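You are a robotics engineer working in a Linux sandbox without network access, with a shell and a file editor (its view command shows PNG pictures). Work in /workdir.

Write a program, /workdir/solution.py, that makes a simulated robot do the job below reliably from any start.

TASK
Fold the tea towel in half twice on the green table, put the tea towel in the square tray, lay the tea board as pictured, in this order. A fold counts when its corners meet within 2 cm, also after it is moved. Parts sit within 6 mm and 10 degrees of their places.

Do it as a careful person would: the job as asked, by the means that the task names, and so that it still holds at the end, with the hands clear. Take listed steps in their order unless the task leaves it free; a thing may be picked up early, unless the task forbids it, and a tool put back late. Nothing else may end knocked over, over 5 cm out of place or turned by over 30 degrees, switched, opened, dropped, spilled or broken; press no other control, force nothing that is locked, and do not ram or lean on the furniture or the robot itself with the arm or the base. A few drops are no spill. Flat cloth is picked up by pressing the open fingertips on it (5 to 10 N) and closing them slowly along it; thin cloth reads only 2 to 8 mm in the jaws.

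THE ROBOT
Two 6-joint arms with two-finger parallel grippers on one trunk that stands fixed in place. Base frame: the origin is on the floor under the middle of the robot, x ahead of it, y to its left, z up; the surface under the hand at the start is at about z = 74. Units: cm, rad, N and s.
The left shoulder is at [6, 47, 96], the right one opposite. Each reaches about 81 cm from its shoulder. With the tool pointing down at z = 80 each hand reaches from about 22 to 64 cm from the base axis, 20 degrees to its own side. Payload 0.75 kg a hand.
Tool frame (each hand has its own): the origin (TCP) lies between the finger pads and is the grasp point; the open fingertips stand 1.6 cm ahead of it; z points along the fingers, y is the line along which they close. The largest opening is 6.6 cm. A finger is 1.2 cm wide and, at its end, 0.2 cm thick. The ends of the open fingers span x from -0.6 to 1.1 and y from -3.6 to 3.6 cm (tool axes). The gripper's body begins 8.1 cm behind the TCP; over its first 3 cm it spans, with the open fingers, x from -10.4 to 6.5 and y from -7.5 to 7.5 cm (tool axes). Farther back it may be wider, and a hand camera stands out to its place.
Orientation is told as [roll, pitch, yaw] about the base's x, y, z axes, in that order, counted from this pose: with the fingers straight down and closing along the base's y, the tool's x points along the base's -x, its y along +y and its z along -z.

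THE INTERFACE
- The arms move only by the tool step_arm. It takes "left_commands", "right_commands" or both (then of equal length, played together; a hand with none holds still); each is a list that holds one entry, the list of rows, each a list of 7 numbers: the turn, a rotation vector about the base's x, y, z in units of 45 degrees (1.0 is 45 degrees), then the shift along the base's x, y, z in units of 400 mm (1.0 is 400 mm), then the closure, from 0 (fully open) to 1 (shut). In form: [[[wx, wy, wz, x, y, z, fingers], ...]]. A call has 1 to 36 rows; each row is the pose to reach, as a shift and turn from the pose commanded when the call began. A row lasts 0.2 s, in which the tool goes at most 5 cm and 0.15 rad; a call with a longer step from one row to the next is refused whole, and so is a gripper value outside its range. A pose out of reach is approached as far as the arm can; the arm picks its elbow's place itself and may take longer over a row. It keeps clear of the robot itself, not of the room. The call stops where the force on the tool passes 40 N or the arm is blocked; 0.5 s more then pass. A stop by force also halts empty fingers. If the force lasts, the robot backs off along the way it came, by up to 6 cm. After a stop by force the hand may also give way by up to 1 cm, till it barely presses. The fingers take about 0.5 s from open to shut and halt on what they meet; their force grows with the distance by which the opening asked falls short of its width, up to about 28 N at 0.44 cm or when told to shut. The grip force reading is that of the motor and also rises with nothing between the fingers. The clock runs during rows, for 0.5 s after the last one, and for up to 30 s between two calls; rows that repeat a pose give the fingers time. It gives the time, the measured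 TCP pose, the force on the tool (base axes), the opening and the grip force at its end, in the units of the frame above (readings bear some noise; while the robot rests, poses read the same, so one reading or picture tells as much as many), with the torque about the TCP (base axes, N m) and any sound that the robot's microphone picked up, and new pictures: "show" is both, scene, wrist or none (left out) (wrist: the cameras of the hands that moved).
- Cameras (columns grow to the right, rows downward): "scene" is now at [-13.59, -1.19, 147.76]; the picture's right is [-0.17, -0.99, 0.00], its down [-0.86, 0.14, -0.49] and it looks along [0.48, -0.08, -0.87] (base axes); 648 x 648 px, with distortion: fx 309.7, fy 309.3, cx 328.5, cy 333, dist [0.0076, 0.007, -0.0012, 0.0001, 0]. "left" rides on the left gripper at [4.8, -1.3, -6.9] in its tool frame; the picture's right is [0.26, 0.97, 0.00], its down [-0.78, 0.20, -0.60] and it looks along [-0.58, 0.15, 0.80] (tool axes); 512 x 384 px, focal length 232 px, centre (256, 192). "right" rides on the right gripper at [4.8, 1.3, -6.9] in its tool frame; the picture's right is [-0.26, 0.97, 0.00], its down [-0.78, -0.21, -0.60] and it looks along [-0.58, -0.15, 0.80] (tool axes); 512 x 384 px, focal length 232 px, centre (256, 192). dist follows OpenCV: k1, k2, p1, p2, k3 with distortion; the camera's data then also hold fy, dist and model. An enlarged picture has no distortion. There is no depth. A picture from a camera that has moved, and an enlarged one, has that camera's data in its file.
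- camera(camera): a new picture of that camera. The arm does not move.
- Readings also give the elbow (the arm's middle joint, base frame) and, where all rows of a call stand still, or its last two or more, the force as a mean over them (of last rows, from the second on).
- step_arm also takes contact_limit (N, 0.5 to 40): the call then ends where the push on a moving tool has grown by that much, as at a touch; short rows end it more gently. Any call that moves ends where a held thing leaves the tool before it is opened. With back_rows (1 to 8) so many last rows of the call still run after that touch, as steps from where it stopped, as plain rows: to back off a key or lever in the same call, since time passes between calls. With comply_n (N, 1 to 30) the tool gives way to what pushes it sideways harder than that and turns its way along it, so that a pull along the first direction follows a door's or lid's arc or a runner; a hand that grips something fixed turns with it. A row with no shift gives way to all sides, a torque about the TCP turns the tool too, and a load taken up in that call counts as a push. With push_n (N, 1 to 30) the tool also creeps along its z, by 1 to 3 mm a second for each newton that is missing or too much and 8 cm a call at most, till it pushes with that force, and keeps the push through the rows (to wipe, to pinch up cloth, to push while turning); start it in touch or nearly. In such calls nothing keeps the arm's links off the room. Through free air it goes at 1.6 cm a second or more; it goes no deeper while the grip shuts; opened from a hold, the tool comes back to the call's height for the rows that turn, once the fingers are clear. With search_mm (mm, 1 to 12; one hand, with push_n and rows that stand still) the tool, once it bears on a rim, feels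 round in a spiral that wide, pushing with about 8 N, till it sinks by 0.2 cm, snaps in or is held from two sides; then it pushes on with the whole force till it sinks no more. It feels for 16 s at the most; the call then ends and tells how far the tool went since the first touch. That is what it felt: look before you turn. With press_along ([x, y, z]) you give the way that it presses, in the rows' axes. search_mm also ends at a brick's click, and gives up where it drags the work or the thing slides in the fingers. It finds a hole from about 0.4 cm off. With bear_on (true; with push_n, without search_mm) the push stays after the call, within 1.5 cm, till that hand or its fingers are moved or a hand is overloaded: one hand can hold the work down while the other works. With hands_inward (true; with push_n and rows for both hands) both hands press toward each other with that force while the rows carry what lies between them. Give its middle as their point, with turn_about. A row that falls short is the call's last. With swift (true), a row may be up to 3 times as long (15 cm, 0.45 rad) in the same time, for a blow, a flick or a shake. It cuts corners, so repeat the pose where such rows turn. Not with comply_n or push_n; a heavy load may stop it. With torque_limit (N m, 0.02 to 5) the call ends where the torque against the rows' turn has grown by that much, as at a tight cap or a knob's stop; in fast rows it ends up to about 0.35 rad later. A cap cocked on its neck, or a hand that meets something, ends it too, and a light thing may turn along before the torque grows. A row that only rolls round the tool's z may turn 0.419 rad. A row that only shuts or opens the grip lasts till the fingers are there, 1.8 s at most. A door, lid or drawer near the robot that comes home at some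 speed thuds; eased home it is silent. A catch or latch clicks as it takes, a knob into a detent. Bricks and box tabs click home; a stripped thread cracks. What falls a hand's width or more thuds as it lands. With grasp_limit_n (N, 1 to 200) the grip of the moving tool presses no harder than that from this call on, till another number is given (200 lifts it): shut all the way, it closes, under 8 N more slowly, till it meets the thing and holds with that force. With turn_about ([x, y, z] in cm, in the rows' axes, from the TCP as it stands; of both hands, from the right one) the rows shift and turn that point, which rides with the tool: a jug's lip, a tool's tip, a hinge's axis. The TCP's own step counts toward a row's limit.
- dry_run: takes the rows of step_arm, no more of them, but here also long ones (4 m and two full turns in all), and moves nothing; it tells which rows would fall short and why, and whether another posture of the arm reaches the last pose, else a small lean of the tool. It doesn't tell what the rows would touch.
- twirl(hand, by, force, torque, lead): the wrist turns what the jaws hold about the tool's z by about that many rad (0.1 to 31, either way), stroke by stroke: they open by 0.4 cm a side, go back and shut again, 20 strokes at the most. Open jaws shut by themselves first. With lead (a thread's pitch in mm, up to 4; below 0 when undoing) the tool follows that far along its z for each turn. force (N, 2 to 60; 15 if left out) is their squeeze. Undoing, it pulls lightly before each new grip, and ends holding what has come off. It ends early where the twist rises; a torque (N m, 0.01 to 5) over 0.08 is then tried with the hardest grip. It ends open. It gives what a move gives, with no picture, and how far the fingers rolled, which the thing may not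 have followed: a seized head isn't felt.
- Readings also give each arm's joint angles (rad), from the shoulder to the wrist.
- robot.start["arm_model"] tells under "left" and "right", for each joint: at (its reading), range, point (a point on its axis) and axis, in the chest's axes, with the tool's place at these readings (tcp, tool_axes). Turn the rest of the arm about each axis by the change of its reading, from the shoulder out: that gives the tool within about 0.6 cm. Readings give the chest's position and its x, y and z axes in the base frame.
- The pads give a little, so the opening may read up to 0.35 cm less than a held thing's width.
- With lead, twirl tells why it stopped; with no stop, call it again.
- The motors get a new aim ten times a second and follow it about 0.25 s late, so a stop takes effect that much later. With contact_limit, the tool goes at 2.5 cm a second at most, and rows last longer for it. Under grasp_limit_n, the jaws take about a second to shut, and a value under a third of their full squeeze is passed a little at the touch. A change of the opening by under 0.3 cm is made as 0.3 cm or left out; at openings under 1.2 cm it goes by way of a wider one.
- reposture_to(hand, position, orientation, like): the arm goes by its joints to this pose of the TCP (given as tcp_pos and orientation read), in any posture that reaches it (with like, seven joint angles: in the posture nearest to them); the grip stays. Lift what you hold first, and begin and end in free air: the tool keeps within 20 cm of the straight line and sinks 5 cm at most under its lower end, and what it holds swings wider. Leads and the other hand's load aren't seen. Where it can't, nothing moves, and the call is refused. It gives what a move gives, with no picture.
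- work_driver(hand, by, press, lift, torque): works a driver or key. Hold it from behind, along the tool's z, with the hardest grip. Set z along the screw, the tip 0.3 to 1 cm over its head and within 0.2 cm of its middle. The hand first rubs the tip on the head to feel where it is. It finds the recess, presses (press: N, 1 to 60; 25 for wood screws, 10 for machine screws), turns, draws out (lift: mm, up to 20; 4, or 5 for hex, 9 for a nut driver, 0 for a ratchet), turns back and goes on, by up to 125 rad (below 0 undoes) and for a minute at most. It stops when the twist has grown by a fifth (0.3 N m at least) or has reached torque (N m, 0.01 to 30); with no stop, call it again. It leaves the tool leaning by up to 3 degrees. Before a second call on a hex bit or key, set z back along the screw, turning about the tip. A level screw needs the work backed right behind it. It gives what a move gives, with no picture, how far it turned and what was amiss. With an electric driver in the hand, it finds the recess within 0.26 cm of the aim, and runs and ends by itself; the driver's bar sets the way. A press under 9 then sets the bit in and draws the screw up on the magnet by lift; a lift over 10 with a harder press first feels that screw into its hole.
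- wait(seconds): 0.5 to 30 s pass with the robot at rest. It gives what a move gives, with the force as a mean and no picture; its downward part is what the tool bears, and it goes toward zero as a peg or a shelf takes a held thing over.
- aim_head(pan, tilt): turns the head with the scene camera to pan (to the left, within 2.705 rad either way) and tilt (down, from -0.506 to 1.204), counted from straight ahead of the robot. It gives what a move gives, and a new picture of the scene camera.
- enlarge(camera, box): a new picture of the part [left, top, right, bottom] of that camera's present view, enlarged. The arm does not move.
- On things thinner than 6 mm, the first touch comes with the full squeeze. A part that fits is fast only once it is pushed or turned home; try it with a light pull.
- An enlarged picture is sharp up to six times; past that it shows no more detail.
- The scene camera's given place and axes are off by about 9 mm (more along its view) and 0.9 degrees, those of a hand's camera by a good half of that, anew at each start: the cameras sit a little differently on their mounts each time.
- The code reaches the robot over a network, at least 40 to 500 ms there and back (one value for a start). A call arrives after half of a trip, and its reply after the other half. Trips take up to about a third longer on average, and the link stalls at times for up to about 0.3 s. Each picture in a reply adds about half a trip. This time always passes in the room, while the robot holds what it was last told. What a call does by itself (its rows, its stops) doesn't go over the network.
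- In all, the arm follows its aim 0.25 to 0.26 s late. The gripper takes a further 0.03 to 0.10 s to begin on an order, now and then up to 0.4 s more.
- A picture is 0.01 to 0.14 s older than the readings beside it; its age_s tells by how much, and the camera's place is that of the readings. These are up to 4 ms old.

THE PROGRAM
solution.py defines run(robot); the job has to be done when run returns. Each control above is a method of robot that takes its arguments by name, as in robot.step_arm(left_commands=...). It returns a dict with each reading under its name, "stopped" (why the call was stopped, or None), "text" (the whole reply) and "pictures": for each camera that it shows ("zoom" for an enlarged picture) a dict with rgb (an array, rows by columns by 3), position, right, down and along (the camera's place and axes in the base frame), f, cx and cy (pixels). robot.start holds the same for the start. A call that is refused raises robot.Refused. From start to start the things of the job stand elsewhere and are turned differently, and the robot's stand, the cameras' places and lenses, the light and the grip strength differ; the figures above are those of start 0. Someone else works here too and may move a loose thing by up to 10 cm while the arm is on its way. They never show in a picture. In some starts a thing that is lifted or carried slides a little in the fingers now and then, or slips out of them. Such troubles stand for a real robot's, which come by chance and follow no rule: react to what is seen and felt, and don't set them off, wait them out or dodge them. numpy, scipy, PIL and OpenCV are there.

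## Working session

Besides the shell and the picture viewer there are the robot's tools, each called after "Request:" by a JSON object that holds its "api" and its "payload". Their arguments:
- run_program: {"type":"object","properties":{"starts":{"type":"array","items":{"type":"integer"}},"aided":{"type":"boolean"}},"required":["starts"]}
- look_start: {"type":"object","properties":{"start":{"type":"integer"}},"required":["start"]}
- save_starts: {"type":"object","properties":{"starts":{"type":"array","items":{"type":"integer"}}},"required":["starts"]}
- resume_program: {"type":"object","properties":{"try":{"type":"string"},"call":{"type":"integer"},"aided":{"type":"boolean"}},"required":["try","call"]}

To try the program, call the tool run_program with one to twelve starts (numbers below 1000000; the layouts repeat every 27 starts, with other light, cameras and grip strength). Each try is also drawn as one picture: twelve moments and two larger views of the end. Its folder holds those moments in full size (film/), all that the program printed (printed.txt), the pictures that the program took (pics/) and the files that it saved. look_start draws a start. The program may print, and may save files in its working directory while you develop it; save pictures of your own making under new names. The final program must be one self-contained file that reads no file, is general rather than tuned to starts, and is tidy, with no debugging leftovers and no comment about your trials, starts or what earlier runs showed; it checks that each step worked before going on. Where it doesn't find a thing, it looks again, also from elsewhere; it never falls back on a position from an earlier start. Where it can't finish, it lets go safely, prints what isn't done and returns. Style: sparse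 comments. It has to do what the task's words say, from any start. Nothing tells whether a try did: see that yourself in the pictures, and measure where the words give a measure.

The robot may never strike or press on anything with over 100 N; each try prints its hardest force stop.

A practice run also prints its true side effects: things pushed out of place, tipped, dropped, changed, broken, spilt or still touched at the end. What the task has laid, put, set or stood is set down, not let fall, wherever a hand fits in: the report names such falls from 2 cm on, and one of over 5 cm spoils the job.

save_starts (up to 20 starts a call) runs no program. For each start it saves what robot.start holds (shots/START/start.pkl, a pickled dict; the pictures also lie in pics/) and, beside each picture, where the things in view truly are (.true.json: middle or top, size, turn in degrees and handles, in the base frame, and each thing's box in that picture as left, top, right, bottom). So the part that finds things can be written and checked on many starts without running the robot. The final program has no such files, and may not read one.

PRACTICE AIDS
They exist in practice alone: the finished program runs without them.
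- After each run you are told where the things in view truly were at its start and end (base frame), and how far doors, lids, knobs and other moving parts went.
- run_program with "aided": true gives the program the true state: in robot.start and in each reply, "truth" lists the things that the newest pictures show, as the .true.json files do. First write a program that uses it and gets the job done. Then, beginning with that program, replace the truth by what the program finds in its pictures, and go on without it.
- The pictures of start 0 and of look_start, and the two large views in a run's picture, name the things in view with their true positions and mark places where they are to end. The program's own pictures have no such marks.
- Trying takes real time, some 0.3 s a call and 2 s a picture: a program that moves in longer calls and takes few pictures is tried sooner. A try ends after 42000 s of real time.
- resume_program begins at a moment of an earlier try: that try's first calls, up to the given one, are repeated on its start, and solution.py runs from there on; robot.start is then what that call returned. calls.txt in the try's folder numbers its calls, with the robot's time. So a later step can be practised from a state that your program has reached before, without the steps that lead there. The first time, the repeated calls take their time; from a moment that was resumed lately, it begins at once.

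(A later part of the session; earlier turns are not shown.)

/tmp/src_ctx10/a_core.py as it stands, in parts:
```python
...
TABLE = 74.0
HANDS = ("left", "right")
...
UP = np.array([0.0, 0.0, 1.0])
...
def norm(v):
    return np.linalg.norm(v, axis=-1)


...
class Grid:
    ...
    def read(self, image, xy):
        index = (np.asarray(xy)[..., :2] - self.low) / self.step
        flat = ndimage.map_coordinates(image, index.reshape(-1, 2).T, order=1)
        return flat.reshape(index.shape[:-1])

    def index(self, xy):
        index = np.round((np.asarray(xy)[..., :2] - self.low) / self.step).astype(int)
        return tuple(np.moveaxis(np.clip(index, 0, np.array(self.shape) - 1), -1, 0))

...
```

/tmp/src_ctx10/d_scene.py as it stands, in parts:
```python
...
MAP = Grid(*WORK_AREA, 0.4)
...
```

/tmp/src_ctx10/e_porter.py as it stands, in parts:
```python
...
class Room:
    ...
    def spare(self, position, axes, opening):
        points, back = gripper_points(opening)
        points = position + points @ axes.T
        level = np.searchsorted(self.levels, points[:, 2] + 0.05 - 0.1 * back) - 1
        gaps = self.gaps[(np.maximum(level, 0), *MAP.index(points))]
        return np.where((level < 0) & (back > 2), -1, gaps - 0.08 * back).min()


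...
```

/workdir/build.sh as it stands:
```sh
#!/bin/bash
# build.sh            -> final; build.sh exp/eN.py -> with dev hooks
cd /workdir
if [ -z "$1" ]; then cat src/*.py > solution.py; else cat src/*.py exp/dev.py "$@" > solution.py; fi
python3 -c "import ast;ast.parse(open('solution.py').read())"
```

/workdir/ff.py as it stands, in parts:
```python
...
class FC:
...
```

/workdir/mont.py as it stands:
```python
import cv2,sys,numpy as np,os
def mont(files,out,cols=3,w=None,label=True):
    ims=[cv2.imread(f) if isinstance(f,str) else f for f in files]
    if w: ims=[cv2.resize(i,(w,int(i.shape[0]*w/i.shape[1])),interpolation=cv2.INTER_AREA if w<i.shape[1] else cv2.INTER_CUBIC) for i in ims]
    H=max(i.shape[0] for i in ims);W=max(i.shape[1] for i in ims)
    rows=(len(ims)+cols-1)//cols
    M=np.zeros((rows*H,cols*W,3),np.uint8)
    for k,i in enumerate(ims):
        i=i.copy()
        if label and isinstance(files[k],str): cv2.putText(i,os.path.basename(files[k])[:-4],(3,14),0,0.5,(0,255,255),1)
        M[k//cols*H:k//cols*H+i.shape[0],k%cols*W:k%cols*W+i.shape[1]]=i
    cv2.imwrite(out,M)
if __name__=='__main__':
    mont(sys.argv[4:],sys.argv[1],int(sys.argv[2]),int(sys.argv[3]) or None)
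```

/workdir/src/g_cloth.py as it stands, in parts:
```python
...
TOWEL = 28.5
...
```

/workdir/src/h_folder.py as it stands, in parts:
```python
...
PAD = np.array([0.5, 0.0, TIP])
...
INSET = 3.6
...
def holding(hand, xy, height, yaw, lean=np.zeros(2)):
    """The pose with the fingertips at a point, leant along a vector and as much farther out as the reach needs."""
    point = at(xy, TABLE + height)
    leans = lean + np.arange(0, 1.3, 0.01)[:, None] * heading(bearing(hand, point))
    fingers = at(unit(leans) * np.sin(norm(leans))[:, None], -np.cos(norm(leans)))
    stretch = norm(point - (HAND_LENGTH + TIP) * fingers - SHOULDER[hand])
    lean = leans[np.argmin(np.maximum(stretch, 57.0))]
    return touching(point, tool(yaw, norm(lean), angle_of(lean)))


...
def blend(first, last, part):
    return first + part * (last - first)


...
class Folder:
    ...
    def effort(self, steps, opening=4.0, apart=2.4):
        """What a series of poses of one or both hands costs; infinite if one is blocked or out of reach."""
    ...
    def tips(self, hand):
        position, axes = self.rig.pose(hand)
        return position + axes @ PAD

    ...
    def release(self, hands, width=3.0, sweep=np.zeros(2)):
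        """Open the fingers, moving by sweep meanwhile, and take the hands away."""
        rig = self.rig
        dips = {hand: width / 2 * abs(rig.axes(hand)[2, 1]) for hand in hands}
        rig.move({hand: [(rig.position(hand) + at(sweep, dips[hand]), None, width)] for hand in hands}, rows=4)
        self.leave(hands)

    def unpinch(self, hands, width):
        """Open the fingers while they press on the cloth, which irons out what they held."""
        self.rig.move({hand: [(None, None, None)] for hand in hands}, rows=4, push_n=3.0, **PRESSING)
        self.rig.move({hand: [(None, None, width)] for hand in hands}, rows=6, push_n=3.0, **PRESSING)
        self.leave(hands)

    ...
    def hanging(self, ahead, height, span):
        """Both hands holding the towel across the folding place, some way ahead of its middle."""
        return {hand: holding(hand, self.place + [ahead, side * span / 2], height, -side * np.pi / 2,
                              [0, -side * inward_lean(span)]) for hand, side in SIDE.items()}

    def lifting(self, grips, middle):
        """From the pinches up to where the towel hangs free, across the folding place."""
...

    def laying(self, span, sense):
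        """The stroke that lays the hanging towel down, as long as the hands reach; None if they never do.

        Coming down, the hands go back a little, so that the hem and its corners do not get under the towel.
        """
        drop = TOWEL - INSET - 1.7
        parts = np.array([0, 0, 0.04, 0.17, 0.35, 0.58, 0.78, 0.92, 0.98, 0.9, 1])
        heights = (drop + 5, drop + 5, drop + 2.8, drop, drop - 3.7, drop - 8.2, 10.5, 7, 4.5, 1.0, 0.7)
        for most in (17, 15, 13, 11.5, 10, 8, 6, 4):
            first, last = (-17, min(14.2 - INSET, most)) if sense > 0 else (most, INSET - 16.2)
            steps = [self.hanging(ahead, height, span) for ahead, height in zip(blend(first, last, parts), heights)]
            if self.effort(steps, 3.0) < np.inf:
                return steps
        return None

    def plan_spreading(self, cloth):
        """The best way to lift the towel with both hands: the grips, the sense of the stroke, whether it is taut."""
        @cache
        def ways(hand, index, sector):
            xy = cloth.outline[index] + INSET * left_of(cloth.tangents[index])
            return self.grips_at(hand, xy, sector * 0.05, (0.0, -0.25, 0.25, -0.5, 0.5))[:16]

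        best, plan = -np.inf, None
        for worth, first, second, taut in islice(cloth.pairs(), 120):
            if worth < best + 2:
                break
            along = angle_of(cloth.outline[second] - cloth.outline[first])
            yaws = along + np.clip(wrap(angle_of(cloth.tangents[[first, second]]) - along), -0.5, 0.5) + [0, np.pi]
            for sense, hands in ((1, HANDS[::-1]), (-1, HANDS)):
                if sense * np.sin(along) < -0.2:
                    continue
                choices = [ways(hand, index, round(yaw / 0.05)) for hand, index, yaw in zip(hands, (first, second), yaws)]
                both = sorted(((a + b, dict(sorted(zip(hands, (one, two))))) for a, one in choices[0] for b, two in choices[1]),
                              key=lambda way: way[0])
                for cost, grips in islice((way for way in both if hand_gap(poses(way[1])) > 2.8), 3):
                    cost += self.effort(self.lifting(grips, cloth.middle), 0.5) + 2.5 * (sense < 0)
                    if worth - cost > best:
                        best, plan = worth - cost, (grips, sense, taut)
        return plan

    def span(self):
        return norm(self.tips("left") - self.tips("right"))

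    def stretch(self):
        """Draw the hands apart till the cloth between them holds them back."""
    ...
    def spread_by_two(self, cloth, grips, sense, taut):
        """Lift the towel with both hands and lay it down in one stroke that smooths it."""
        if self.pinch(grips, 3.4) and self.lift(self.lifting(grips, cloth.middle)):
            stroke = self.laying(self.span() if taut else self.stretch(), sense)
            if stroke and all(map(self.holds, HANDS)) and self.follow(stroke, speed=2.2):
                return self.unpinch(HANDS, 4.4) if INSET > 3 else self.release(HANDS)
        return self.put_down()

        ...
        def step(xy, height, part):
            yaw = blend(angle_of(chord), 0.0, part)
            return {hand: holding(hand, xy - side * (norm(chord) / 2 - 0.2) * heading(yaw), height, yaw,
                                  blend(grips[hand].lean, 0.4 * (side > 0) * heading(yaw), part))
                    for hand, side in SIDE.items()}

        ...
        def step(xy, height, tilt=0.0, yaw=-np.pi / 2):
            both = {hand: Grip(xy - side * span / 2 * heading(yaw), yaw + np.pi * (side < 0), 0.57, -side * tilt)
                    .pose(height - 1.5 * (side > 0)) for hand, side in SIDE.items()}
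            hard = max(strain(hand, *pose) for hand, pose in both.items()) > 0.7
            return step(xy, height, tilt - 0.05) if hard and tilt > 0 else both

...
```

```bash
cd /workdir; cat src/b_board.py src/c_things.py; cat ff.py t.py off.py
```

```text
# ---------------------------------------------------------------- the tea board, also the calibration target

BOARD_SIZE = np.array([20.0, 30.0])
DECK = TABLE + 1.6
POT_RING = np.array([0.0, 8.8])
STAND_RINGS = np.array([[0.0, -3.0], [4.8, -10.0], [-4.8, -10.0]])


def board_marks():
    """Points and tangents along the board's four rings and four slots, in its own frame."""
    angles = np.linspace(0, 2 * np.pi, 48, endpoint=False)
    points, tangents = [], []
    for centre, radius in [(POT_RING, 3.138)] + [(ring, 3.235) for ring in STAND_RINGS]:
        points.append(at(centre + radius * heading(angles), DECK + 0.13))
        tangents.append(at(heading(angles + np.pi / 2), 0.0))
    for k in range(4):
        points.append(at(np.c_[np.linspace(-6.3, 6.3, 10), np.full(10, 1.4 + k)], DECK + 0.01))
        tangents.append(np.tile([1.0, 0.0, 0.0], (10, 1)))
    return np.vstack(points), np.vstack(tangents)


MARKS, MARK_TANGENTS = board_marks()
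ON_RING = np.arange(len(MARKS)) < 4 * 48


def on_board(board, points):
    """From the frame of a thing at (x, y, yaw) to the base frame."""
    points = np.asarray(points, float)
    n = points.shape[-1]
    return points @ rz(board[2])[:n, :n].T + at(board, 0.0)[:n]


def probe_marks(view, board, reach):
    """Find the dark line nearest to each mark: its pixel, its normal, and whether it shows."""
    rgb = view.rgb.astype(np.float32)
    green = cv2.GaussianBlur(rgb[..., 1], (0, 0), 0.6) + 4
    level = np.log(green)
    wood = ((rgb[..., 0] > 1.2 * rgb[..., 2]) & (rgb[..., 1] > 18) & (rgb[..., 1] > 0.53 * rgb[..., 0]))
    wood = wood.astype(np.float32)
    points = on_board(board, MARKS)
    pixels = view.project(points)
    normals = unit(view.project(on_board(board, MARKS + 0.01 * MARK_TANGENTS)) - pixels)[:, ::-1] * [1, -1]
    scale = view.pixels_per_cm(points)[:, None]
    steps, width = np.linspace(-reach, reach, 81) * scale, 0.3 * scale + 1

    def across(image, offsets):
        return sample(image, pixels[:, None] + offsets[..., None] * normals[:, None])

    ridge = (np.minimum(across(level, steps - width), across(level, steps + width))
             - sum(across(level, steps + k * width / 3) for k in (-1, 0, 1)) / 3)
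    ridge *= np.minimum(across(wood, steps - width), across(wood, steps + width))
    found = np.take_along_axis(steps, ridge.argmax(1)[:, None], 1)
    for _ in range(2):
        offsets = found + np.linspace(-1, 1, 21) * width
        profile = across(green, offsets) + 1e-3
        ground = profile[:, :1] + (profile[:, -1:] - profile[:, :1]) * np.linspace(0, 1, 21)
        dark = np.clip(0.9 - profile / ground, 1e-9, None)
        found = (dark * offsets).sum(1, keepdims=True) / dark.sum(1, keepdims=True)
    return pixels + found * normals, normals, (ridge.max(1) > 0.22) & view.inside(pixels, 4)


def ring_votes(view, grid):
    rgb = grid.rectify(view, view.rgb, DECK + 0.13).astype(np.float32) + 4
    rgb = cv2.GaussianBlur(rgb, (0, 0), 0.7)
    redness = np.log(rgb[..., 0] / rgb[..., 1]) - 0.5 * np.log(rgb[..., 1])
    size = int(1.1 / grid.step) | 1
    thin = cv2.morphologyEx(redness, cv2.MORPH_TOPHAT, np.ones((size, size), np.uint8))
    thin = np.minimum(thin, 0.6) * (rgb[..., 0] > 1.3 * rgb[..., 1])
    return grid.ring_mean(thin, 2.85, 3.5) - grid.ring_mean(thin, 1.0, 2.4)


def search_board(view, grid, yaws):
    """The (x, y, yaw) at which the four rings show best, and how well."""
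    votes = ring_votes(view, grid)
    best, board = -1.0, None
    for yaw in yaws:
        shifts = on_board([0, 0, yaw], np.vstack([POT_RING, STAND_RINGS])) / grid.step
        total = sum(cv2.warpAffine(votes, np.c_[np.eye(2), -shift[::-1]], grid.shape[::-1]) for shift in shifts)
        if total.max() > best:
            best, board = total.max(), np.append(grid.peak(total), yaw)
    return board, best


def fit_marks(moved, size):
    """Fit the parameters of moved(x) -> (view, board) to the marks; gives them and their covariance."""
    x = np.zeros(size)
    for reach in (1.0, 0.7, 0.5, 0.4, 0.3, 0.25):
        view, board = moved(x)
        pixels, normals, seen = probe_marks(view, board, reach)
        seen &= ON_RING | (reach < 0.45)
        if seen.sum() < 30:
            return None

        def misfit(x):
            camera, place = moved(x)
            return ((camera.project(on_board(place, MARKS[seen])) - pixels[seen]) * normals[seen]).sum(1)

        scale = np.median(view.pixels_per_cm(on_board(board, MARKS)))
        fit = least_squares(misfit, x, loss="soft_l1" if reach > 0.45 else "cauchy", f_scale=0.2 * reach * scale)
        x = fit.x
    if np.sum(np.abs(fit.fun) < 0.07 * scale) < 70:
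        return None
    return x, np.linalg.inv(fit.jac.T @ fit.jac + 1e-6 * np.eye(size)) * (0.05 * scale) ** 2


def camera_on_board(view, board):
    """Pose of a camera in the board's frame, from the marks alone, with its covariance."""
    centre, origin = at([0, 0], DECK), np.zeros(3)
    grid, yaws = Grid(board[:2] - 26, board[:2] + 26, 0.2), board[2] + np.radians(np.arange(-12, 13, 3))
    sight = unit(at(board, DECK) - view.position)
    across = unit(np.cross(sight, UP))
    tilts = [turn(nod * across + roll * sight) for nod in np.linspace(-0.14, 0.14, 9) for roll in (-0.07, 0, 0.07)]
    guesses = [view.placed(view.position, tilt @ view.axes) for tilt in tilts]
    found = [(guess, *search_board(guess, grid, yaws)) for guess in guesses]
    for guess, seen, _ in sorted(found, key=lambda entry: -entry[2])[:3]:
        position, axes = rz(-seen[2]) @ (guess.position - at(seen, 0.0)), rz(-seen[2]) @ guess.axes

        def moved(x):
            return view.placed(centre + turn(x[:3]) @ (position - centre) + x[3:], turn(x[:3]) @ axes), origin

        fit = fit_marks(moved, 6)
        if fit is not None:
            camera = moved(fit[0])[0]
            lever = np.eye(6)
            lever[3:, :3] = np.cross(np.eye(3), camera.position - centre).T
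            return camera.position, camera.axes, lever @ fit[1] @ lever.T
    return None


def adjust(rig, sightings, board):
    """Solve for the errors of both arms and all cameras, and for the board's place."""
    spread = np.r_[ARM_SPREAD, ARM_SPREAD, [0.015] * 3, [1.0] * 3, 5.0, 5.0, 0.3]
    usual = np.r_[ARM_USUAL, ARM_USUAL, np.zeros(9)]
    part = {"left": slice(0, 18), "right": slice(18, 36), "scene": slice(36, 42)}
    jitter = np.diag([0.001] * 3 + [0.03] * 3) ** 2
    weights = [np.linalg.cholesky(np.linalg.inv(cov + jitter)).T for _, _, (_, _, cov) in sightings]

    def misfit(x):
        place, out = board + x[42:], [(x - usual) / spread]
        for (camera, view, (position, axes, _)), weight in zip(sightings, weights):
            p, a = rig.true_camera(camera, view, x[part[camera]])
            back = rz(-place[2])
            out.append(weight @ np.r_[turn_vector(back @ a @ axes.T), back @ (p - at(place, 0.0)) - position])
        return np.concatenate(out)

    fit = least_squares(misfit, usual, x_scale=spread)
    rig.errors = {hand: fit.x[part[hand]] for hand in HANDS}
    rig.head_errors = fit.x[part["scene"]]
    return board + fit.x[42:], norm(fit.fun[45:].reshape(-1, 6))


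def facing(position, target, off_axis, spin):
    """Tool axes that show the hand camera a target at an angle from the fingers."""
    sight = unit(target - position - 7 * UP)
    return turn(sight * spin) @ rz(angle_of(sight)) @ ry(off_axis - np.arccos(-sight[2])) @ FINGERS_DOWN


# Per view: x, y (for the right hand from the board), z, the angle off the fingers, the roll about the line of sight.
CALIBRATION_VIEWS = [
    {"left": (30, 8, 100, 0.25, -0.6), "right": (6, 2, 100, 0.2, -1.0)},
    {"left": (50, 35, 99, 0.4, -1.1), "right": (-19, 6, 96, 0.6, -1.1)},
    {"left": (26, 39, 105, 0.4, 0.5), "right": (-19, 12, 93, 0.2, -0.3)},
    {"left": (51, 6, 102, 0.5, 0.9), "right": (-11, -11, 93, 0.2, 0.7)},
    {"left": (28, 6, 100, 0.6, 1.2), "right": (4, -13, 99, 0.2, 0.8)},
]


def calibrate(rig, panorama):
    """Look at the board with all cameras from several postures; gives the board's place."""
    board, _ = search_board(panorama, Grid(*WORK_AREA, 0.2), np.radians(np.arange(0, 360, 3)))
    sighting = camera_on_board(panorama, board)
    if sighting is None:
        raise Trouble("the tea board is not in sight")
    sightings = [("scene", panorama, sighting)]
    for views in CALIBRATION_VIEWS:
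        goals = {}
        for hand, (x, y, z, off_axis, spin) in views.items():
            position = at(np.array([x, y]) + (board[:2] if hand == "right" else 0), z)
            goals[hand] = [(position, facing(position, at(board, DECK), off_axis, spin), JAW)]
        rig.move(goals)
        for hand in HANDS:
            known = any(camera == hand for camera, _, _ in sightings)
            view = rig.raw_look(hand, on_board(board, MARKS), 4 if known else 12)
            sighting = camera_on_board(rig.calibrated(hand, view), board)
            if sighting is not None:
                sightings.append((hand, view, sighting))
        board, misfits = adjust(rig, sightings, board)
    while misfits.max() > 8 and len(sightings) > 9:
        sightings.pop(1 + int(np.argmax(misfits[1:])))
        board, misfits = adjust(rig, sightings, board)
    if misfits.max() > 8 or any(sum(camera == hand for camera, _, _ in sightings) < 4 for hand in HANDS):
        raise Trouble("the views of the tea board do not agree")
    return board


# ---------------------------------------------------------------- finding the tea things

@dataclass(frozen=True)
class Kind:
    name: str
    count: int
    outline: tuple  # as (radius, height)
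    rims: tuple     # circular edges, as (radius, height)
    face: str       # the tone inside the first rim
    grip: float     # height at which the fingers hold it
    depth: float    # how far the fingertips go past that
    width: float    # between the fingers there
    sink: float     # how deep it sits in its place

    @property
    def radius(self):
        return max(radius for radius, _ in self.outline)

    @property
    def height(self):
        return self.outline[-1][1]

    @property
    def span(self):
        return 6.6 if self is POT else self.radius

    def jaws(self, clearance=1.2):
        """The opening that leaves the fingers clear of it; the pot is held from inside its mouth."""
        return 0.6 if self is POT else min(JAW, self.width + 2 * clearance)


STAND = Kind("cup stand", 3, ((2.85, 0), (2.85, 1.15)), ((2.85, 1.15), (1.83, 1.15)), "clay",
             grip=0.85, depth=0.4, width=5.7, sink=0.3)
CUP = Kind("cup", 3, ((1.55, 0), (2.45, 1.5), (2.7, 4.0)), ((2.7, 4.0), (2.42, 4.0)), "white",
           grip=3.6, depth=1.4, width=5.4, sink=0.4)
POT = Kind("pot", 1, ((2.5, 0), (3.25, 1.2), (3.4, 2.5), (3.15, 3.6), (2.35, 5.6)), ((2.05, 5.6),), "dark clay",
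           grip=5.6, depth=1.3, width=2.2, sink=0.3)
INFUSER = Kind("infuser", 1, ((1.75, 0), (2.4, 3.55)), ((2.4, 3.55), (1.54, 3.55)), "steel",
               grip=3.45, depth=0.8, width=4.8, sink=3.35)
LID = Kind("lid", 1, ((1.4, 0), (2.5, 0.5), (2.5, 0.7), (0.7, 3.0)), ((2.5, 0.7),), "clay",
           grip=2.4, depth=0.65, width=1.4, sink=0.5)
KINDS = (POT, CUP, INFUSER, STAND, LID)
# The centre lines of the pot's handle and spout, as (distance from the axis toward the handle, height, radius).
POT_LIMBS = (np.array([[3.0, 4.35, 0.4], [4.1, 4.55, 0.4], [5.1, 4.75, 0.4], [5.9, 4.3, 0.4], [6.15, 3.3, 0.4],
                       [5.9, 2.4, 0.4], [5.1, 1.95, 0.4], [3.4, 1.65, 0.4]]),
             np.array([[-3.4, 2.7, 0.8], [-4.6, 3.2, 0.65], [-5.2, 4.2, 0.45], [-5.55, 5.0, 0.35]]))
CIRCLE = heading(np.linspace(0, 2 * np.pi, 72, endpoint=False))


@dataclass(eq=False)
class Thing:
    kind: Kind
    foot: np.ndarray
    yaw: float = 0.0
    proof: float = 0.0


def fill_hull(mask, pixels, value=1):
    hull = cv2.convexHull(np.round(np.reshape(pixels, (-1, 2))).astype(np.int32))
    cv2.fillConvexPoly(mask, hull, value)
    return mask


def silhouette(view, thing):
    mask = np.zeros(view.rgb.shape[:2], np.uint8)
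    fill_hull(mask, view.project(thing.foot + np.vstack([at(r * CIRCLE, z) for r, z in thing.kind.outline])))
    for limb in POT_LIMBS if thing.kind is POT else ():
        points = thing.foot + at(limb[:, :1] * heading(thing.yaw), limb[:, 1])
        discs = view.project(points)[:, None] + (limb[:, 2] * view.pixels_per_cm(points))[:, None, None] * CIRCLE
        for k in range(len(limb) - 1):
            fill_hull(mask, discs[k:k + 2])
    return mask


def fit_rims(view, kind, guess, reach):
    """The foot near a guess at which a kind's rims show best, and the share of them that shows."""
    step, n = 0.04, int(reach / 0.04)
    half = n + int(kind.rims[0][0] / step) + 3
    grid = Grid(guess[:2] - half * step, guess[:2] + (half + 0.5) * step, step)
    pixel = 1 / step / view.pixels_per_cm(guess)
    blur = max(0.7, 0.6 * pixel)
    plane = cv2.GaussianBlur(grid.rectify(view, view.levels, guess[2] + kind.rims[0][1]), (0, 0), blur)
    dx, dy = (slope * np.float32(np.hypot(blur, 1.2 * pixel)) for slope in np.gradient(plane, axis=(0, 1)))
    xx, xy, yy = (dx * dx).sum(-1), (dx * dy).sum(-1), (dy * dy).sum(-1)
    votes = []
    for radius, _ in kind.rims:
        for c, s in CIRCLE.tolist():
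            i, j = round(half - n + radius * c / step), round(half - n + radius * s / step)
            window = np.s_[i:i + 2 * n + 1, j:j + 2 * n + 1]
            across = np.abs(c * c * xx[window] + 2 * c * s * xy[window] + s * s * yy[window])
            edge = np.maximum(np.sqrt(across) - 2 * np.sqrt(np.abs(xx[window] + yy[window] - across)), 0)
            votes.append(edge / (edge + 0.08))
    score = cv2.GaussianBlur(np.mean(votes, 0), (0, 0), 1.0)
    i, j = np.unravel_index(np.argmax(score), score.shape)
    return guess + [(i - n) * step, (j - n) * step, 0], np.mean(np.array(votes)[:, i, j] > 0.25)


def pot_yaw(view, foot):
    pixel, pad = view.project(foot + 3 * UP), 9 * view.pixels_per_cm(foot)
    (left, top), (right, bottom) = np.maximum(pixel - pad, 0).astype(int), (pixel + pad).astype(int)
    part = View(view.rgb[top:bottom, left:right], view.f, view.centre - [left, top], view.position, view.axes)
    red, light, blue = np.moveaxis(view.levels[top:bottom, left:right], -1, 0)
    worth = np.clip((red + blue - 2 * light - 0.22) / 0.15, -1, 1) * (red - light > 0.2) - (red - light < 0.1)

    def best(yaws):
        return max(yaws, key=lambda yaw: (worth * silhouette(part, Thing(POT, foot, yaw))).sum())

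    return best(best(np.radians(np.arange(0, 360, 5))) + np.radians(np.arange(-4, 5)))


def find(view, kind, low, high, floor):
    """Things of a kind that stand at a height within a box, the best shown first."""
    grid = Grid(np.subtract(low, 4), np.add(high, 4), 0.2)
    edge, height = kind.rims[0]
    face = grid.rectify(view, view.tones[kind.face], floor + height)
    match = grid.ring_mean(face, 0, edge - 0.25) - 0.65 * grid.ring_mean(face, edge + 0.3, edge + 1.0)
    match = cv2.GaussianBlur(match, (0, 0), 1.5) * np.all((grid.xy >= low) & (grid.xy <= high), -1)
    found = []
    for _ in range(15):
        if match.max() < 0.4:
            break
        guess = at(grid.peak(match), floor)
        match[norm(grid.xy - guess[:2]) < 3.0] = 0
        foot, proof = fit_rims(view, kind, guess, 0.8)
        if proof > 0.4:
            found.append(Thing(kind, foot, pot_yaw(view, foot) if kind is POT else 0.0, proof))
    return sorted(found, key=lambda thing: -thing.proof)
from fake import *
import sys
np.set_printoptions(precision=1,suppress=True)
class FC:
    def __init__(s,c,l,w): s.corners=np.array([c+[-l/2,w/2],c+[-l/2,-w/2],c+[l/2,-w/2],c+[l/2,w/2]]); s.c=c; s.w=w
    def middle_line(s,*a): return [s.c+[0,s.w/2],s.c-[0,s.w/2]],np.array([0,-1.])
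tiles=[]
for s in map(int,sys.argv[1:]):
    t0=time.time(); S=fake_scene(s); P=Porter(None,S); S.survey=lambda:None
    def carry(t,p,pl): t.foot=p.foot; return True
    P.carry=carry; F=Folder(None,S,P); P.clear(within(at(F.place,0.),FOLDING_SIZE,MAP.xy)); F.map_room(); out=[]
    st={}
    def pinch(g,w): st.setdefault('g',{}).update(g); st['ok']=1; return True
    def follow(steps,**k): st['last']=steps[-1]; return True
    F.pinch=pinch; F.follow=follow; F.lift=follow; F.release=lambda *a:None; F.put_down=lambda:None
    F.tips=lambda h:at(st['g'][h].xy,TABLE)
    tip=lambda h:st['last'][h][0]+st['last'][h][1]@PAD
    for sense in (1,-1):
        L_=F.laying(19,sense); out.append('lay%d '%sense+('none' if L_ is None else '%.0f>%.0f'%tuple((x['left'][0]+x['left'][1]@PAD)[0]-F.place[0] for x in (L_[0],L_[-1]))))
    im=np.zeros(MAP.shape+(3,),np.uint8); im[S.ground]=(70,110,70)
    if not F.fold_once(FC(F.place+[0.5,0],28.5,28.5)): out.append('H1 FAIL')
    else:
        c=(tip('left')+tip('right'))[:2]/2+[0,5.6]; out.append(f'strip {c-F.place}')
        if not F.fold_again(FC(c,28.5,14.3)): out.append('H2 FAIL')
        else:
            c=(tip('left')+tip('right'))[:2]/2-[5,0]; out.append(f'sq {c-F.place}'); cost,grip,steps,swept,on=F.plan_drawing(c,AHEAD)
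            if cost==np.inf: out.append('TRAY FAIL')
            else:
                out.append(f'tray c{cost:.1f} p{np.degrees(grip.pitch):.0f} on{np.degrees(angle_of(on)):.0f}/{np.degrees(wrap(4*S.tray[2])/4)+90:.0f} in{len(P.standing_in(swept))} lean{max(np.degrees(np.arccos(-x["left"][1][2,2])) for x in steps):.0f}'); im[swept]=(160,160,160)
                for x in steps: im[MAP.index((x['left'][0]+x['left'][1]@PAD))]=(0,0,255)
    h=S.heights(towel=0); im[h>TABLE]=im[h>TABLE]//2+np.clip((h[h>TABLE]-TABLE)*20+30,0,127)[:,None].astype(np.uint8)*np.array([0,1,1],np.uint8)
    im=np.ascontiguousarray(im[::-1,::-1]); cv2.putText(im,f'{s}',(2,14),0,.5,(255,255,255)); cv2.imwrite(f'/tmp/ff{s:02d}.png',im)
    print(s,F.place,' | '.join(out),round(time.time()-t0),flush=True)
from fake import *
from off import why
np.set_printoptions(precision=1,suppress=True)
def mk(s):
    S=fake_scene(s); P=Porter(None,S); S.survey=lambda:None
    def carry(t,p,pl): t.foot=p.foot; return True
    P.carry=carry; F=Folder(None,S,P); P.clear(within(at(F.place,0.),FOLDING_SIZE,MAP.xy)); F.map_room(); return F
def worst(F,h,p,o):
    pts,back=gripper_points(o); P=p[0]+pts@p[1].T; R=F.room
    level=np.searchsorted(R.levels,P[:,2]+0.05-0.1*back)-1; g=R.gaps[(np.maximum(level,0),*MAP.index(P))]; v=np.where((level<0)&(back>2),-1,g-0.08*back); k=v.argmin()
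    return f'{h} lean {np.degrees(np.arccos(-p[1][2,2])):.0f} strain {strain(h,*p):.1f} spare {v[k]:.1f} tool {pts[k]} at {P[k]}'
if __name__=='__main__':
  for s in (1,5,24,23):
    F=mk(s); print(s,F.place,F.scene.tray,'front',MAP.xy[F.scene.ground][:,0].min())
    for a in (6,8,10,11):
        print('  ',a,worst(F,'left',F.hanging(a,0.7,19)['left'],3.0))
    for h,sd in SIDE.items():
        for pitch in (0.5,0.63,0.73,0.84): print('  H1',worst(F,h,Grip(F.place+[0,sd*12.4],-np.pi/2,pitch*sd).pose(),4.0)) if h=='left' else None
from seq import *
class R0:
    n=0;t=0
def offline(d,name):
    D=pickle.load(open(f'{d}/{name}.pkl','rb')); S=Scene.__new__(Scene); S.__dict__.update(D['scene']); S.loose,S.laid=[[Thing(KINDS[k],f,y,p) for k,f,y,p in D[n]] for n in('loose','laid')]
    F=Folder.__new__(Folder); F.scene=S; F.place=D['place']; F.home=F.place-2.3*AHEAD; F.room=Room(S.heights(towel=0)); F.rig=None
    f=[f for f in sorted(glob.glob(d+'/s[0-9]*.png')) if int(os.path.basename(f)[1:4])<D['n']][-1]
    v,cl=snapcloth(f); return F,v,cl
def why(F,steps,o=3.0):
    print('  strain',[round(float(max(strain(h,*p) for h,p in st.items())),1) for st in steps]); print('  spare',[round(float(min(F.room.spare(*p,o) for p in st.values())),1) for st in steps])
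    if len(steps[0])==2: print('  gap',[round(float(hand_gap(st)),1) for st in steps])
```

```bash
cd /workdir; ./build.sh; cat fake.py; ls /tmp/ff*.png | wc -l; python3 mont.py pics/a.png 7 200 /tmp/ff??.png; python3 t.py
```

```text
from L import *
from plans import things
import time
KN={'cup stand':STAND,'celadon cup':CUP,'small clay pot':POT,'steel infuser':INFUSER,'clay lid':LID}
def fake_scene(s):
    T=things(s); S=Scene.__new__(Scene); S.loose=[]; S.laid=[]; S.clutter=np.full(MAP.shape,TABLE)
    for t in T:
        n=t['name']; c=t.get('centre',t.get('top')); pl=np.array([c[0],c[1],np.radians(t.get('yaw',0))])
        if n in KN: S.loose.append(Thing(KN[n],at(c,TABLE),pl[2] if 'pot' in n else 0.))
        elif n=='basket': S.tray=pl
        elif 'tea board' in n: S.board=pl
        elif n=='green table': S.ground=within(pl,np.array(t['size'])+[0,2.5],MAP.xy); tab=c
        elif 'towel' in n:
            S.towel=fill_hull(np.zeros(MAP.shape,np.uint8),np.stack(MAP.index(np.array(t['corners']+t['own_corners'])),-1)[:,::-1])>0
    S.clutter[(MAP.xy[...,0]>tab[0]+14)&(MAP.xy[...,1]>tab[1]-44)&(MAP.xy[...,1]<tab[1]-2)]=TABLE+30
    S.clutter[(MAP.xy[...,1]>tab[1]+23)]=TABLE+2
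    return S
def goals(b):
    G=[Thing(STAND,at(on_board(b,r),DECK)) for r in STAND_RINGS]; G.sort(key=lambda g:g.foot[1])
    G+=[Thing(CUP,g.foot+.8*UP) for g in G]; p=at(on_board(b,POT_RING),DECK)
    return G+[Thing(POT,p,b[2]),Thing(INFUSER,p+2.25*UP),Thing(LID,p+5.3*UP)]
if __name__=='__main__':
  for s in range(27):
    t0=time.time(); S=fake_scene(s); S.towel[:]=False; P=Porter(None,S); out=[]
    for g in goals(S.board):
        c=[t for t in S.loose if t.kind is g.kind]
        if not c: out.append('MISSING'); continue
        t=min(c,key=lambda t:norm(t.foot-g.foot)); o=''
        for k in range(4):
            stop,pl=P.next_leg(t,g) or (None,None)
            if stop is None: o+='FAIL'; break
            r=carry_route(S,t,stop,pl); o+=f'{pl.hand[0]}{np.degrees(pl.lean):.0f}({pl.cost:.1f},h{max(x[0][2] for x in r)-grasp_pose(Thing(t.kind,at([0,0],TABLE)),pl.lean,0)[0][2]:.0f},s{max(strain(pl.hand,*x[:2]) for x in r):.1f})'; t.foot,t.yaw=stop.foot,stop.yaw
            if stop is g: break
        S.loose.remove(t); S.laid.append(t); out.append(g.kind.name[-3:]+':'+o)
    print(s,' '.join(out),round(time.time()-t0),flush=True)
27
1 [ 44.  -12.8] [55.4 16.   1.6] front 24.39999999999997
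   6 left lean 31 strain 0.5 spare 4.3 tool [ 6.5 -3.5 -6.4] at [45.6  5.8 78. ]
   8 left lean 35 strain 0.5 spare -0.8 tool [ 6.5 -3.5 -6.4] at [47.4  5.9 77.3]
   10 left lean 40 strain 0.5 spare -0.8 tool [ 6.5 -3.5 -6.4] at [49.1  5.9 76.4]
   11 left lean 43 strain 0.5 spare -0.8 tool [ 6.5 -3.5 -6.4] at [50.   6.  75.9]
  H1 left lean 29 strain 0.0 spare -0.8 tool [ 6.5 -3.5 -6.4] at [40.5  8.7 78.4]
  H1 left lean 36 strain 0.0 spare -0.9 tool [ 6.5 -3.3 -8.1] at [40.7 10.2 78.7]
  H1 left lean 42 strain 0.1 spare -0.9 tool [ 6.5 -3.3 -8.1] at [40.7 10.5 77.6]
  H1 left lean 48 strain 0.5 spare -0.9 tool [ 3.5 -5.2 -8.1] at [38.8  8.8 78.7]
5 [ 43.6 -15.6] [59.4 11.7 -0.1] front 24.39999999999997
   6 left lean 37 strain 0.5 spare -0.8 tool [ 6.5  0.  -6.4] at [48.4  3.4 77.7]
   8 left lean 41 strain 0.5 spare 0.1 tool [ 6.5  0.  -6.4] at [50.2  3.5 77.1]
   10 left lean 46 strain 0.6 spare -0.9 tool [ 6.5 -3.3 -8.1] at [48.2  4.3 76.5]
   11 left lean 49 strain 0.7 spare -1.0 tool [ 6.5 -3.5 -6.4] at [49.5  3.2 74.7]
  H1 left lean 29 strain 0.0 spare 2.0 tool [ 6.5 -3.5 -6.4] at [40.1  5.9 78.4]
  H1 left lean 36 strain 0.0 spare 0.1 tool [ 6.5  3.5 -6.4] at [47.1  6.4 77.3]
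  H1 left lean 42 strain 0.0 spare 0.3 tool [ 6.5 -3.3 -8.1] at [40.3  7.7 77.6]
  H1 left lean 48 strain 0.4 spare -0.9 tool [  6.5  -3.3 -10.7] at [40.3 10.  78.2]
24 [ 44.  -15.2] [58.  12.2  0. ] front 24.39999999999997
   6 left lean 37 strain 0.5 spare -0.4 tool [ 6.5  0.  -6.4] at [48.8  3.8 77.7]
   8 left lean 41 strain 0.5 spare -0.4 tool [ 6.5 -3.5 -6.4] at [47.2  3.6 76.2]
   10 left lean 46 strain 0.6 spare -0.8 tool [ 6.5 -3.5 -6.4] at [49.   3.6 75.2]
   11 left lean 49 strain 0.7 spare -1.0 tool [ 6.5 -3.5 -6.4] at [49.9  3.6 74.7]
  H1 left lean 29 strain 0.0 spare 1.2 tool [ 1.4  3.5 -1.9] at [47.5 -0.4 76.9]
  H1 left lean 36 strain 0.0 spare -0.8 tool [ 6.5  3.5 -6.4] at [47.5  6.8 77.3]
  H1 left lean 42 strain 0.0 spare -0.8 tool [ 6.5  3.5 -6.4] at [47.5  7.  76.4]
  H1 left lean 48 strain 0.4 spare -0.8 tool [ 6.5 -3.5 -6.4] at [40.5  7.2 75.3]
23 [ 43.6 -20.8] [58.  5.  0.] front 24.39999999999997
   6 left lean 52 strain 0.8 spare -1.0 tool [ 6.5 -3.5 -6.4] at [44.7 -1.9 74.2]
   8 left lean 59 strain 1.1 spare -1.0 tool [ 6.5 -3.5 -6.4] at [46.6 -2.2 72.9]
   10 left lean 75 strain 2.6 spare -1.0 tool [ 1.1 -1.5 -0.6] at [51.5 -9.7 74.1]
   11 left lean 75 strain 2.5 spare -1.0 tool [ 1.1 -1.5 -0.6] at [52.5 -9.7 74.1]
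  H1 left lean 29 strain 1.0 spare 0.1 tool [ 1.4  3.5 -1.9] at [47.1 -6.  76.9]
  H1 left lean 36 strain 0.5 spare -0.5 tool [ 6.5 -3.3 -8.1] at [40.3  2.2 78.7]
  H1 left lean 42 strain 0.3 spare -0.9 tool [ 6.5 -3.3 -8.1] at [40.3  2.5 77.6]
  H1 left lean 48 strain 0.1 spare -0.9 tool [ 6.5 -3.3 -8.1] at [40.3  2.8 76.5]
```

View /workdir/pics/a.png

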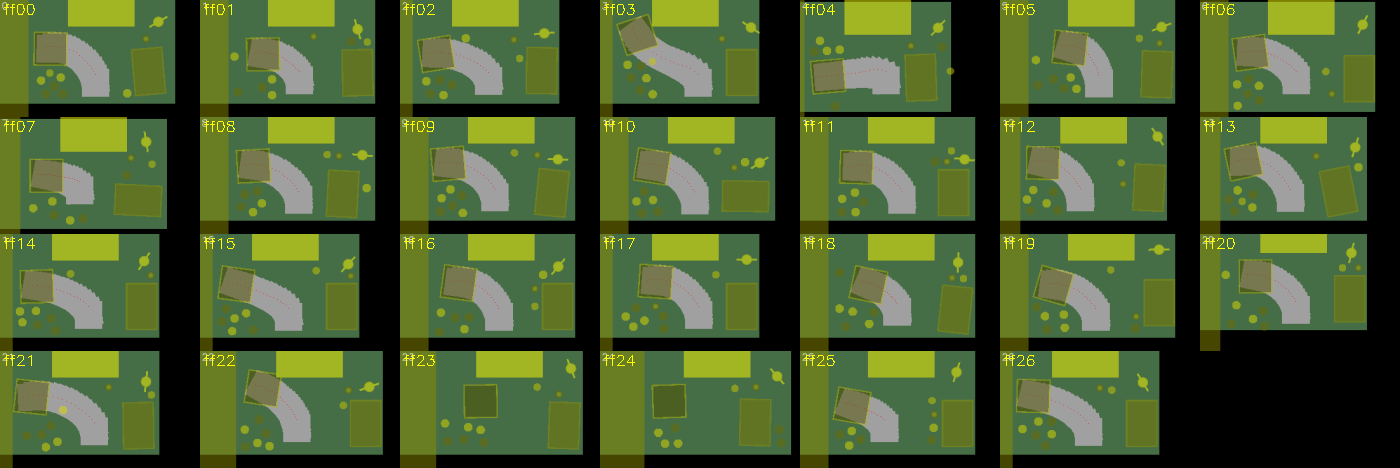

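```bash
cd /workdir; python3 - <<'E'
import re
p='src/h_folder.py'; s=open(p).read()
s=s.replace("lean = leans[np.argmin(np.maximum(stretch, 57.0))]","lean = leans[np.argmin(np.maximum(stretch - 2 * norm(leans), 56.6))]")
old=s[s.index("    def laying(self, span, sense):"):s.index("    def plan_spreading(self, cloth):")]
new='''    def raised(self, step):
        """A step with each hand lifted a little where it would touch something."""
        rises = np.arange(0, 3.6, 0.5)
        return {hand: (position + next((rise for rise in rises if self.room.spare(position + rise * UP, axes, 3.0) > 0.3), 0) * UP, axes)
                for hand, (position, axes) in step.items()}

    def laying(self, span, sense):
        """The cost and the poses of a stroke that lays the hanging towel down, as long as the hands reach.

        Coming down, the hands go back a little, so that the hem and its corners do not get under the towel.
        """
        drop = TOWEL - INSET - 1.7
        parts = np.array([0, 0, 0.04, 0.17, 0.35, 0.58, 0.78, 0.92, 0.98, 0.9, 1])
        heights = (drop + 5, drop + 5, drop + 2.8, drop, drop - 3.7, drop - 8.2, 10.5, 7, 4.5, 1.0, 0.7)
        edge = MAP.xy[self.scene.ground][:, 0].min() - self.place[0]
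        ends = np.array([-17, 14.2 - INSET]) if sense > 0 else np.array([17, INSET - 16.2])
        best = np.inf, None
        for shift in (0, 1.5, 3, 4.5, 7, 10):
            first, last = np.maximum(ends - shift, np.minimum(ends, edge + (0.5 if sense > 0 else INSET)))
            level = [self.hanging(ahead, height, span) for ahead, height in zip(blend(first, last, parts), heights)]
            steps = list(map(self.raised, level))
            cost = self.effort(steps, 3.0) + 0.2 * shift + 0.6 * (np.ptp(ends) - abs(last - first))
            cost += 0.6 * sum(steps[-1][hand][0][2] - level[-1][hand][0][2] for hand in HANDS)
            best = (cost, steps) if cost < best[0] else best
        return best

'''
s=s.replace(old,new)
s=s.replace("        best, plan = -np.inf, None\n        for worth","        strokes = {sense: self.laying(18.0, sense)[0] + 2.5 * (sense < 0) for sense in (1, -1)}\n        best, plan = -np.inf, None\n        for worth")
s=s.replace("cost += self.effort(self.lifting(grips, cloth.middle), 0.5) + 2.5 * (sense < 0)","cost += self.effort(self.lifting(grips, cloth.middle), 0.5) + strokes[sense] - min(strokes.values())")
s=s.replace("""            stroke = self.laying(self.span() if taut else self.stretch(), sense)
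""","""            _, stroke = self.laying(self.span() if taut else self.stretch(), sense)
""")
s=s.replace("return self.unpinch(HANDS, 4.4) if INSET > 3 else self.release(HANDS)","low = all(self.tips(hand)[2] < TABLE + 1.5 for hand in HANDS)\n                return self.unpinch(HANDS, 4.4) if INSET > 3 and low else self.release(HANDS)")
open(p,'w').write(s)
s=open('ff.py').read()
s=s.replace("L_=F.laying(19,sense); out.append('lay%d '%sense+('none' if L_ is None else '%.0f>%.0f'%tuple((x['left'][0]+x['left'][1]@PAD)[0]-F.place[0] for x in (L_[0],L_[-1]))))",
"c_,L_=F.laying(19,sense); out.append('lay%d c%.1f '%(sense,c_)+('none' if L_ is None else '%.0f>%.0f'%tuple((x['left'][0]+x['left'][1]@PAD)[0]-F.place[0] for x in (L_[0],L_[-1]))+' z%.1f'%((L_[-1]['left'][0]+L_[-1]['left'][1]@PAD)[2]-TABLE)))\n        if sense==1: lx=(L_[-1]['left'][0]+L_[-1]['left'][1]@PAD)[0]-F.place[0]-10.6")
s=s.replace("FC(F.place+[0.5,0],","FC(F.place+[lx,0],")
open('ff.py','w').write(s)
E
./build.sh; (python3 ff.py 1 5 16 18 > /tmp/o1 &  python3 ff.py 20 23 24 14 >/tmp/o2; wait; cat /tmp/o1 /tmp/o2)
```

```text
1 [ 44.  -12.8] lay1 c1.3 -18>9 z1.2 | lay-1 c1.2 17>-13 z0.7 | strip [-2.3 -1. ] | sq [-5.5  6. ] | tray c2.2 p36 on80/91 in0 lean43 4
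5 [ 43.6 -15.6] lay1 c2.0 -18>9 z2.2 | lay-1 c1.3 17>-13 z0.7 | strip [-2.3  5. ] | sq [-7.  9.] | tray c1.8 p36 on73/84 in0 lean43 3
16 [44.  -9.6] lay1 c0.7 -17>11 z0.7 | lay-1 c1.1 17>-13 z0.7 | strip [-2.3 -1. ] | sq [-7.  3.] | tray c2.1 p36 on82/82 in0 lean43 4
18 [ 43.6 -14.4] lay1 c1.7 -18>9 z1.7 | lay-1 c1.3 17>-13 z0.7 | strip [-2.3  1. ] | sq [-3.5  9. ] | tray c2.9 p30 on67/78 in0 lean38 3
20 [48.4 -7.6] lay1 c1.3 -18>9 z1.2 | lay-1 c1.2 17>-13 z0.7 | strip [-2.3 -1. ] | sq [-7.  3.] | tray c2.4 p36 on79/90 in0 lean43 3
23 [ 43.6 -20.8] lay1 c5.6 -19>6 z2.7 | lay-1 c2.1 14>-16 z0.7 | strip [-2.3  7. ] | sq [-5.5  6. ] | TRAY FAIL 2
24 [ 44.  -15.2] lay1 c2.5 -19>8 z1.7 | lay-1 c1.3 17>-13 z0.7 | strip [-2.3  5. ] | sq [-5.5  3. ] | TRAY FAIL 3
14 [43.6  0. ] lay1 c0.3 -17>11 z0.7 | lay-1 c0.9 17>-13 z0.7 | strip [-2.3 -1. ] | sq [-5.5  0. ] | tray c1.5 p22 on81/92 in0 lean32 3
```

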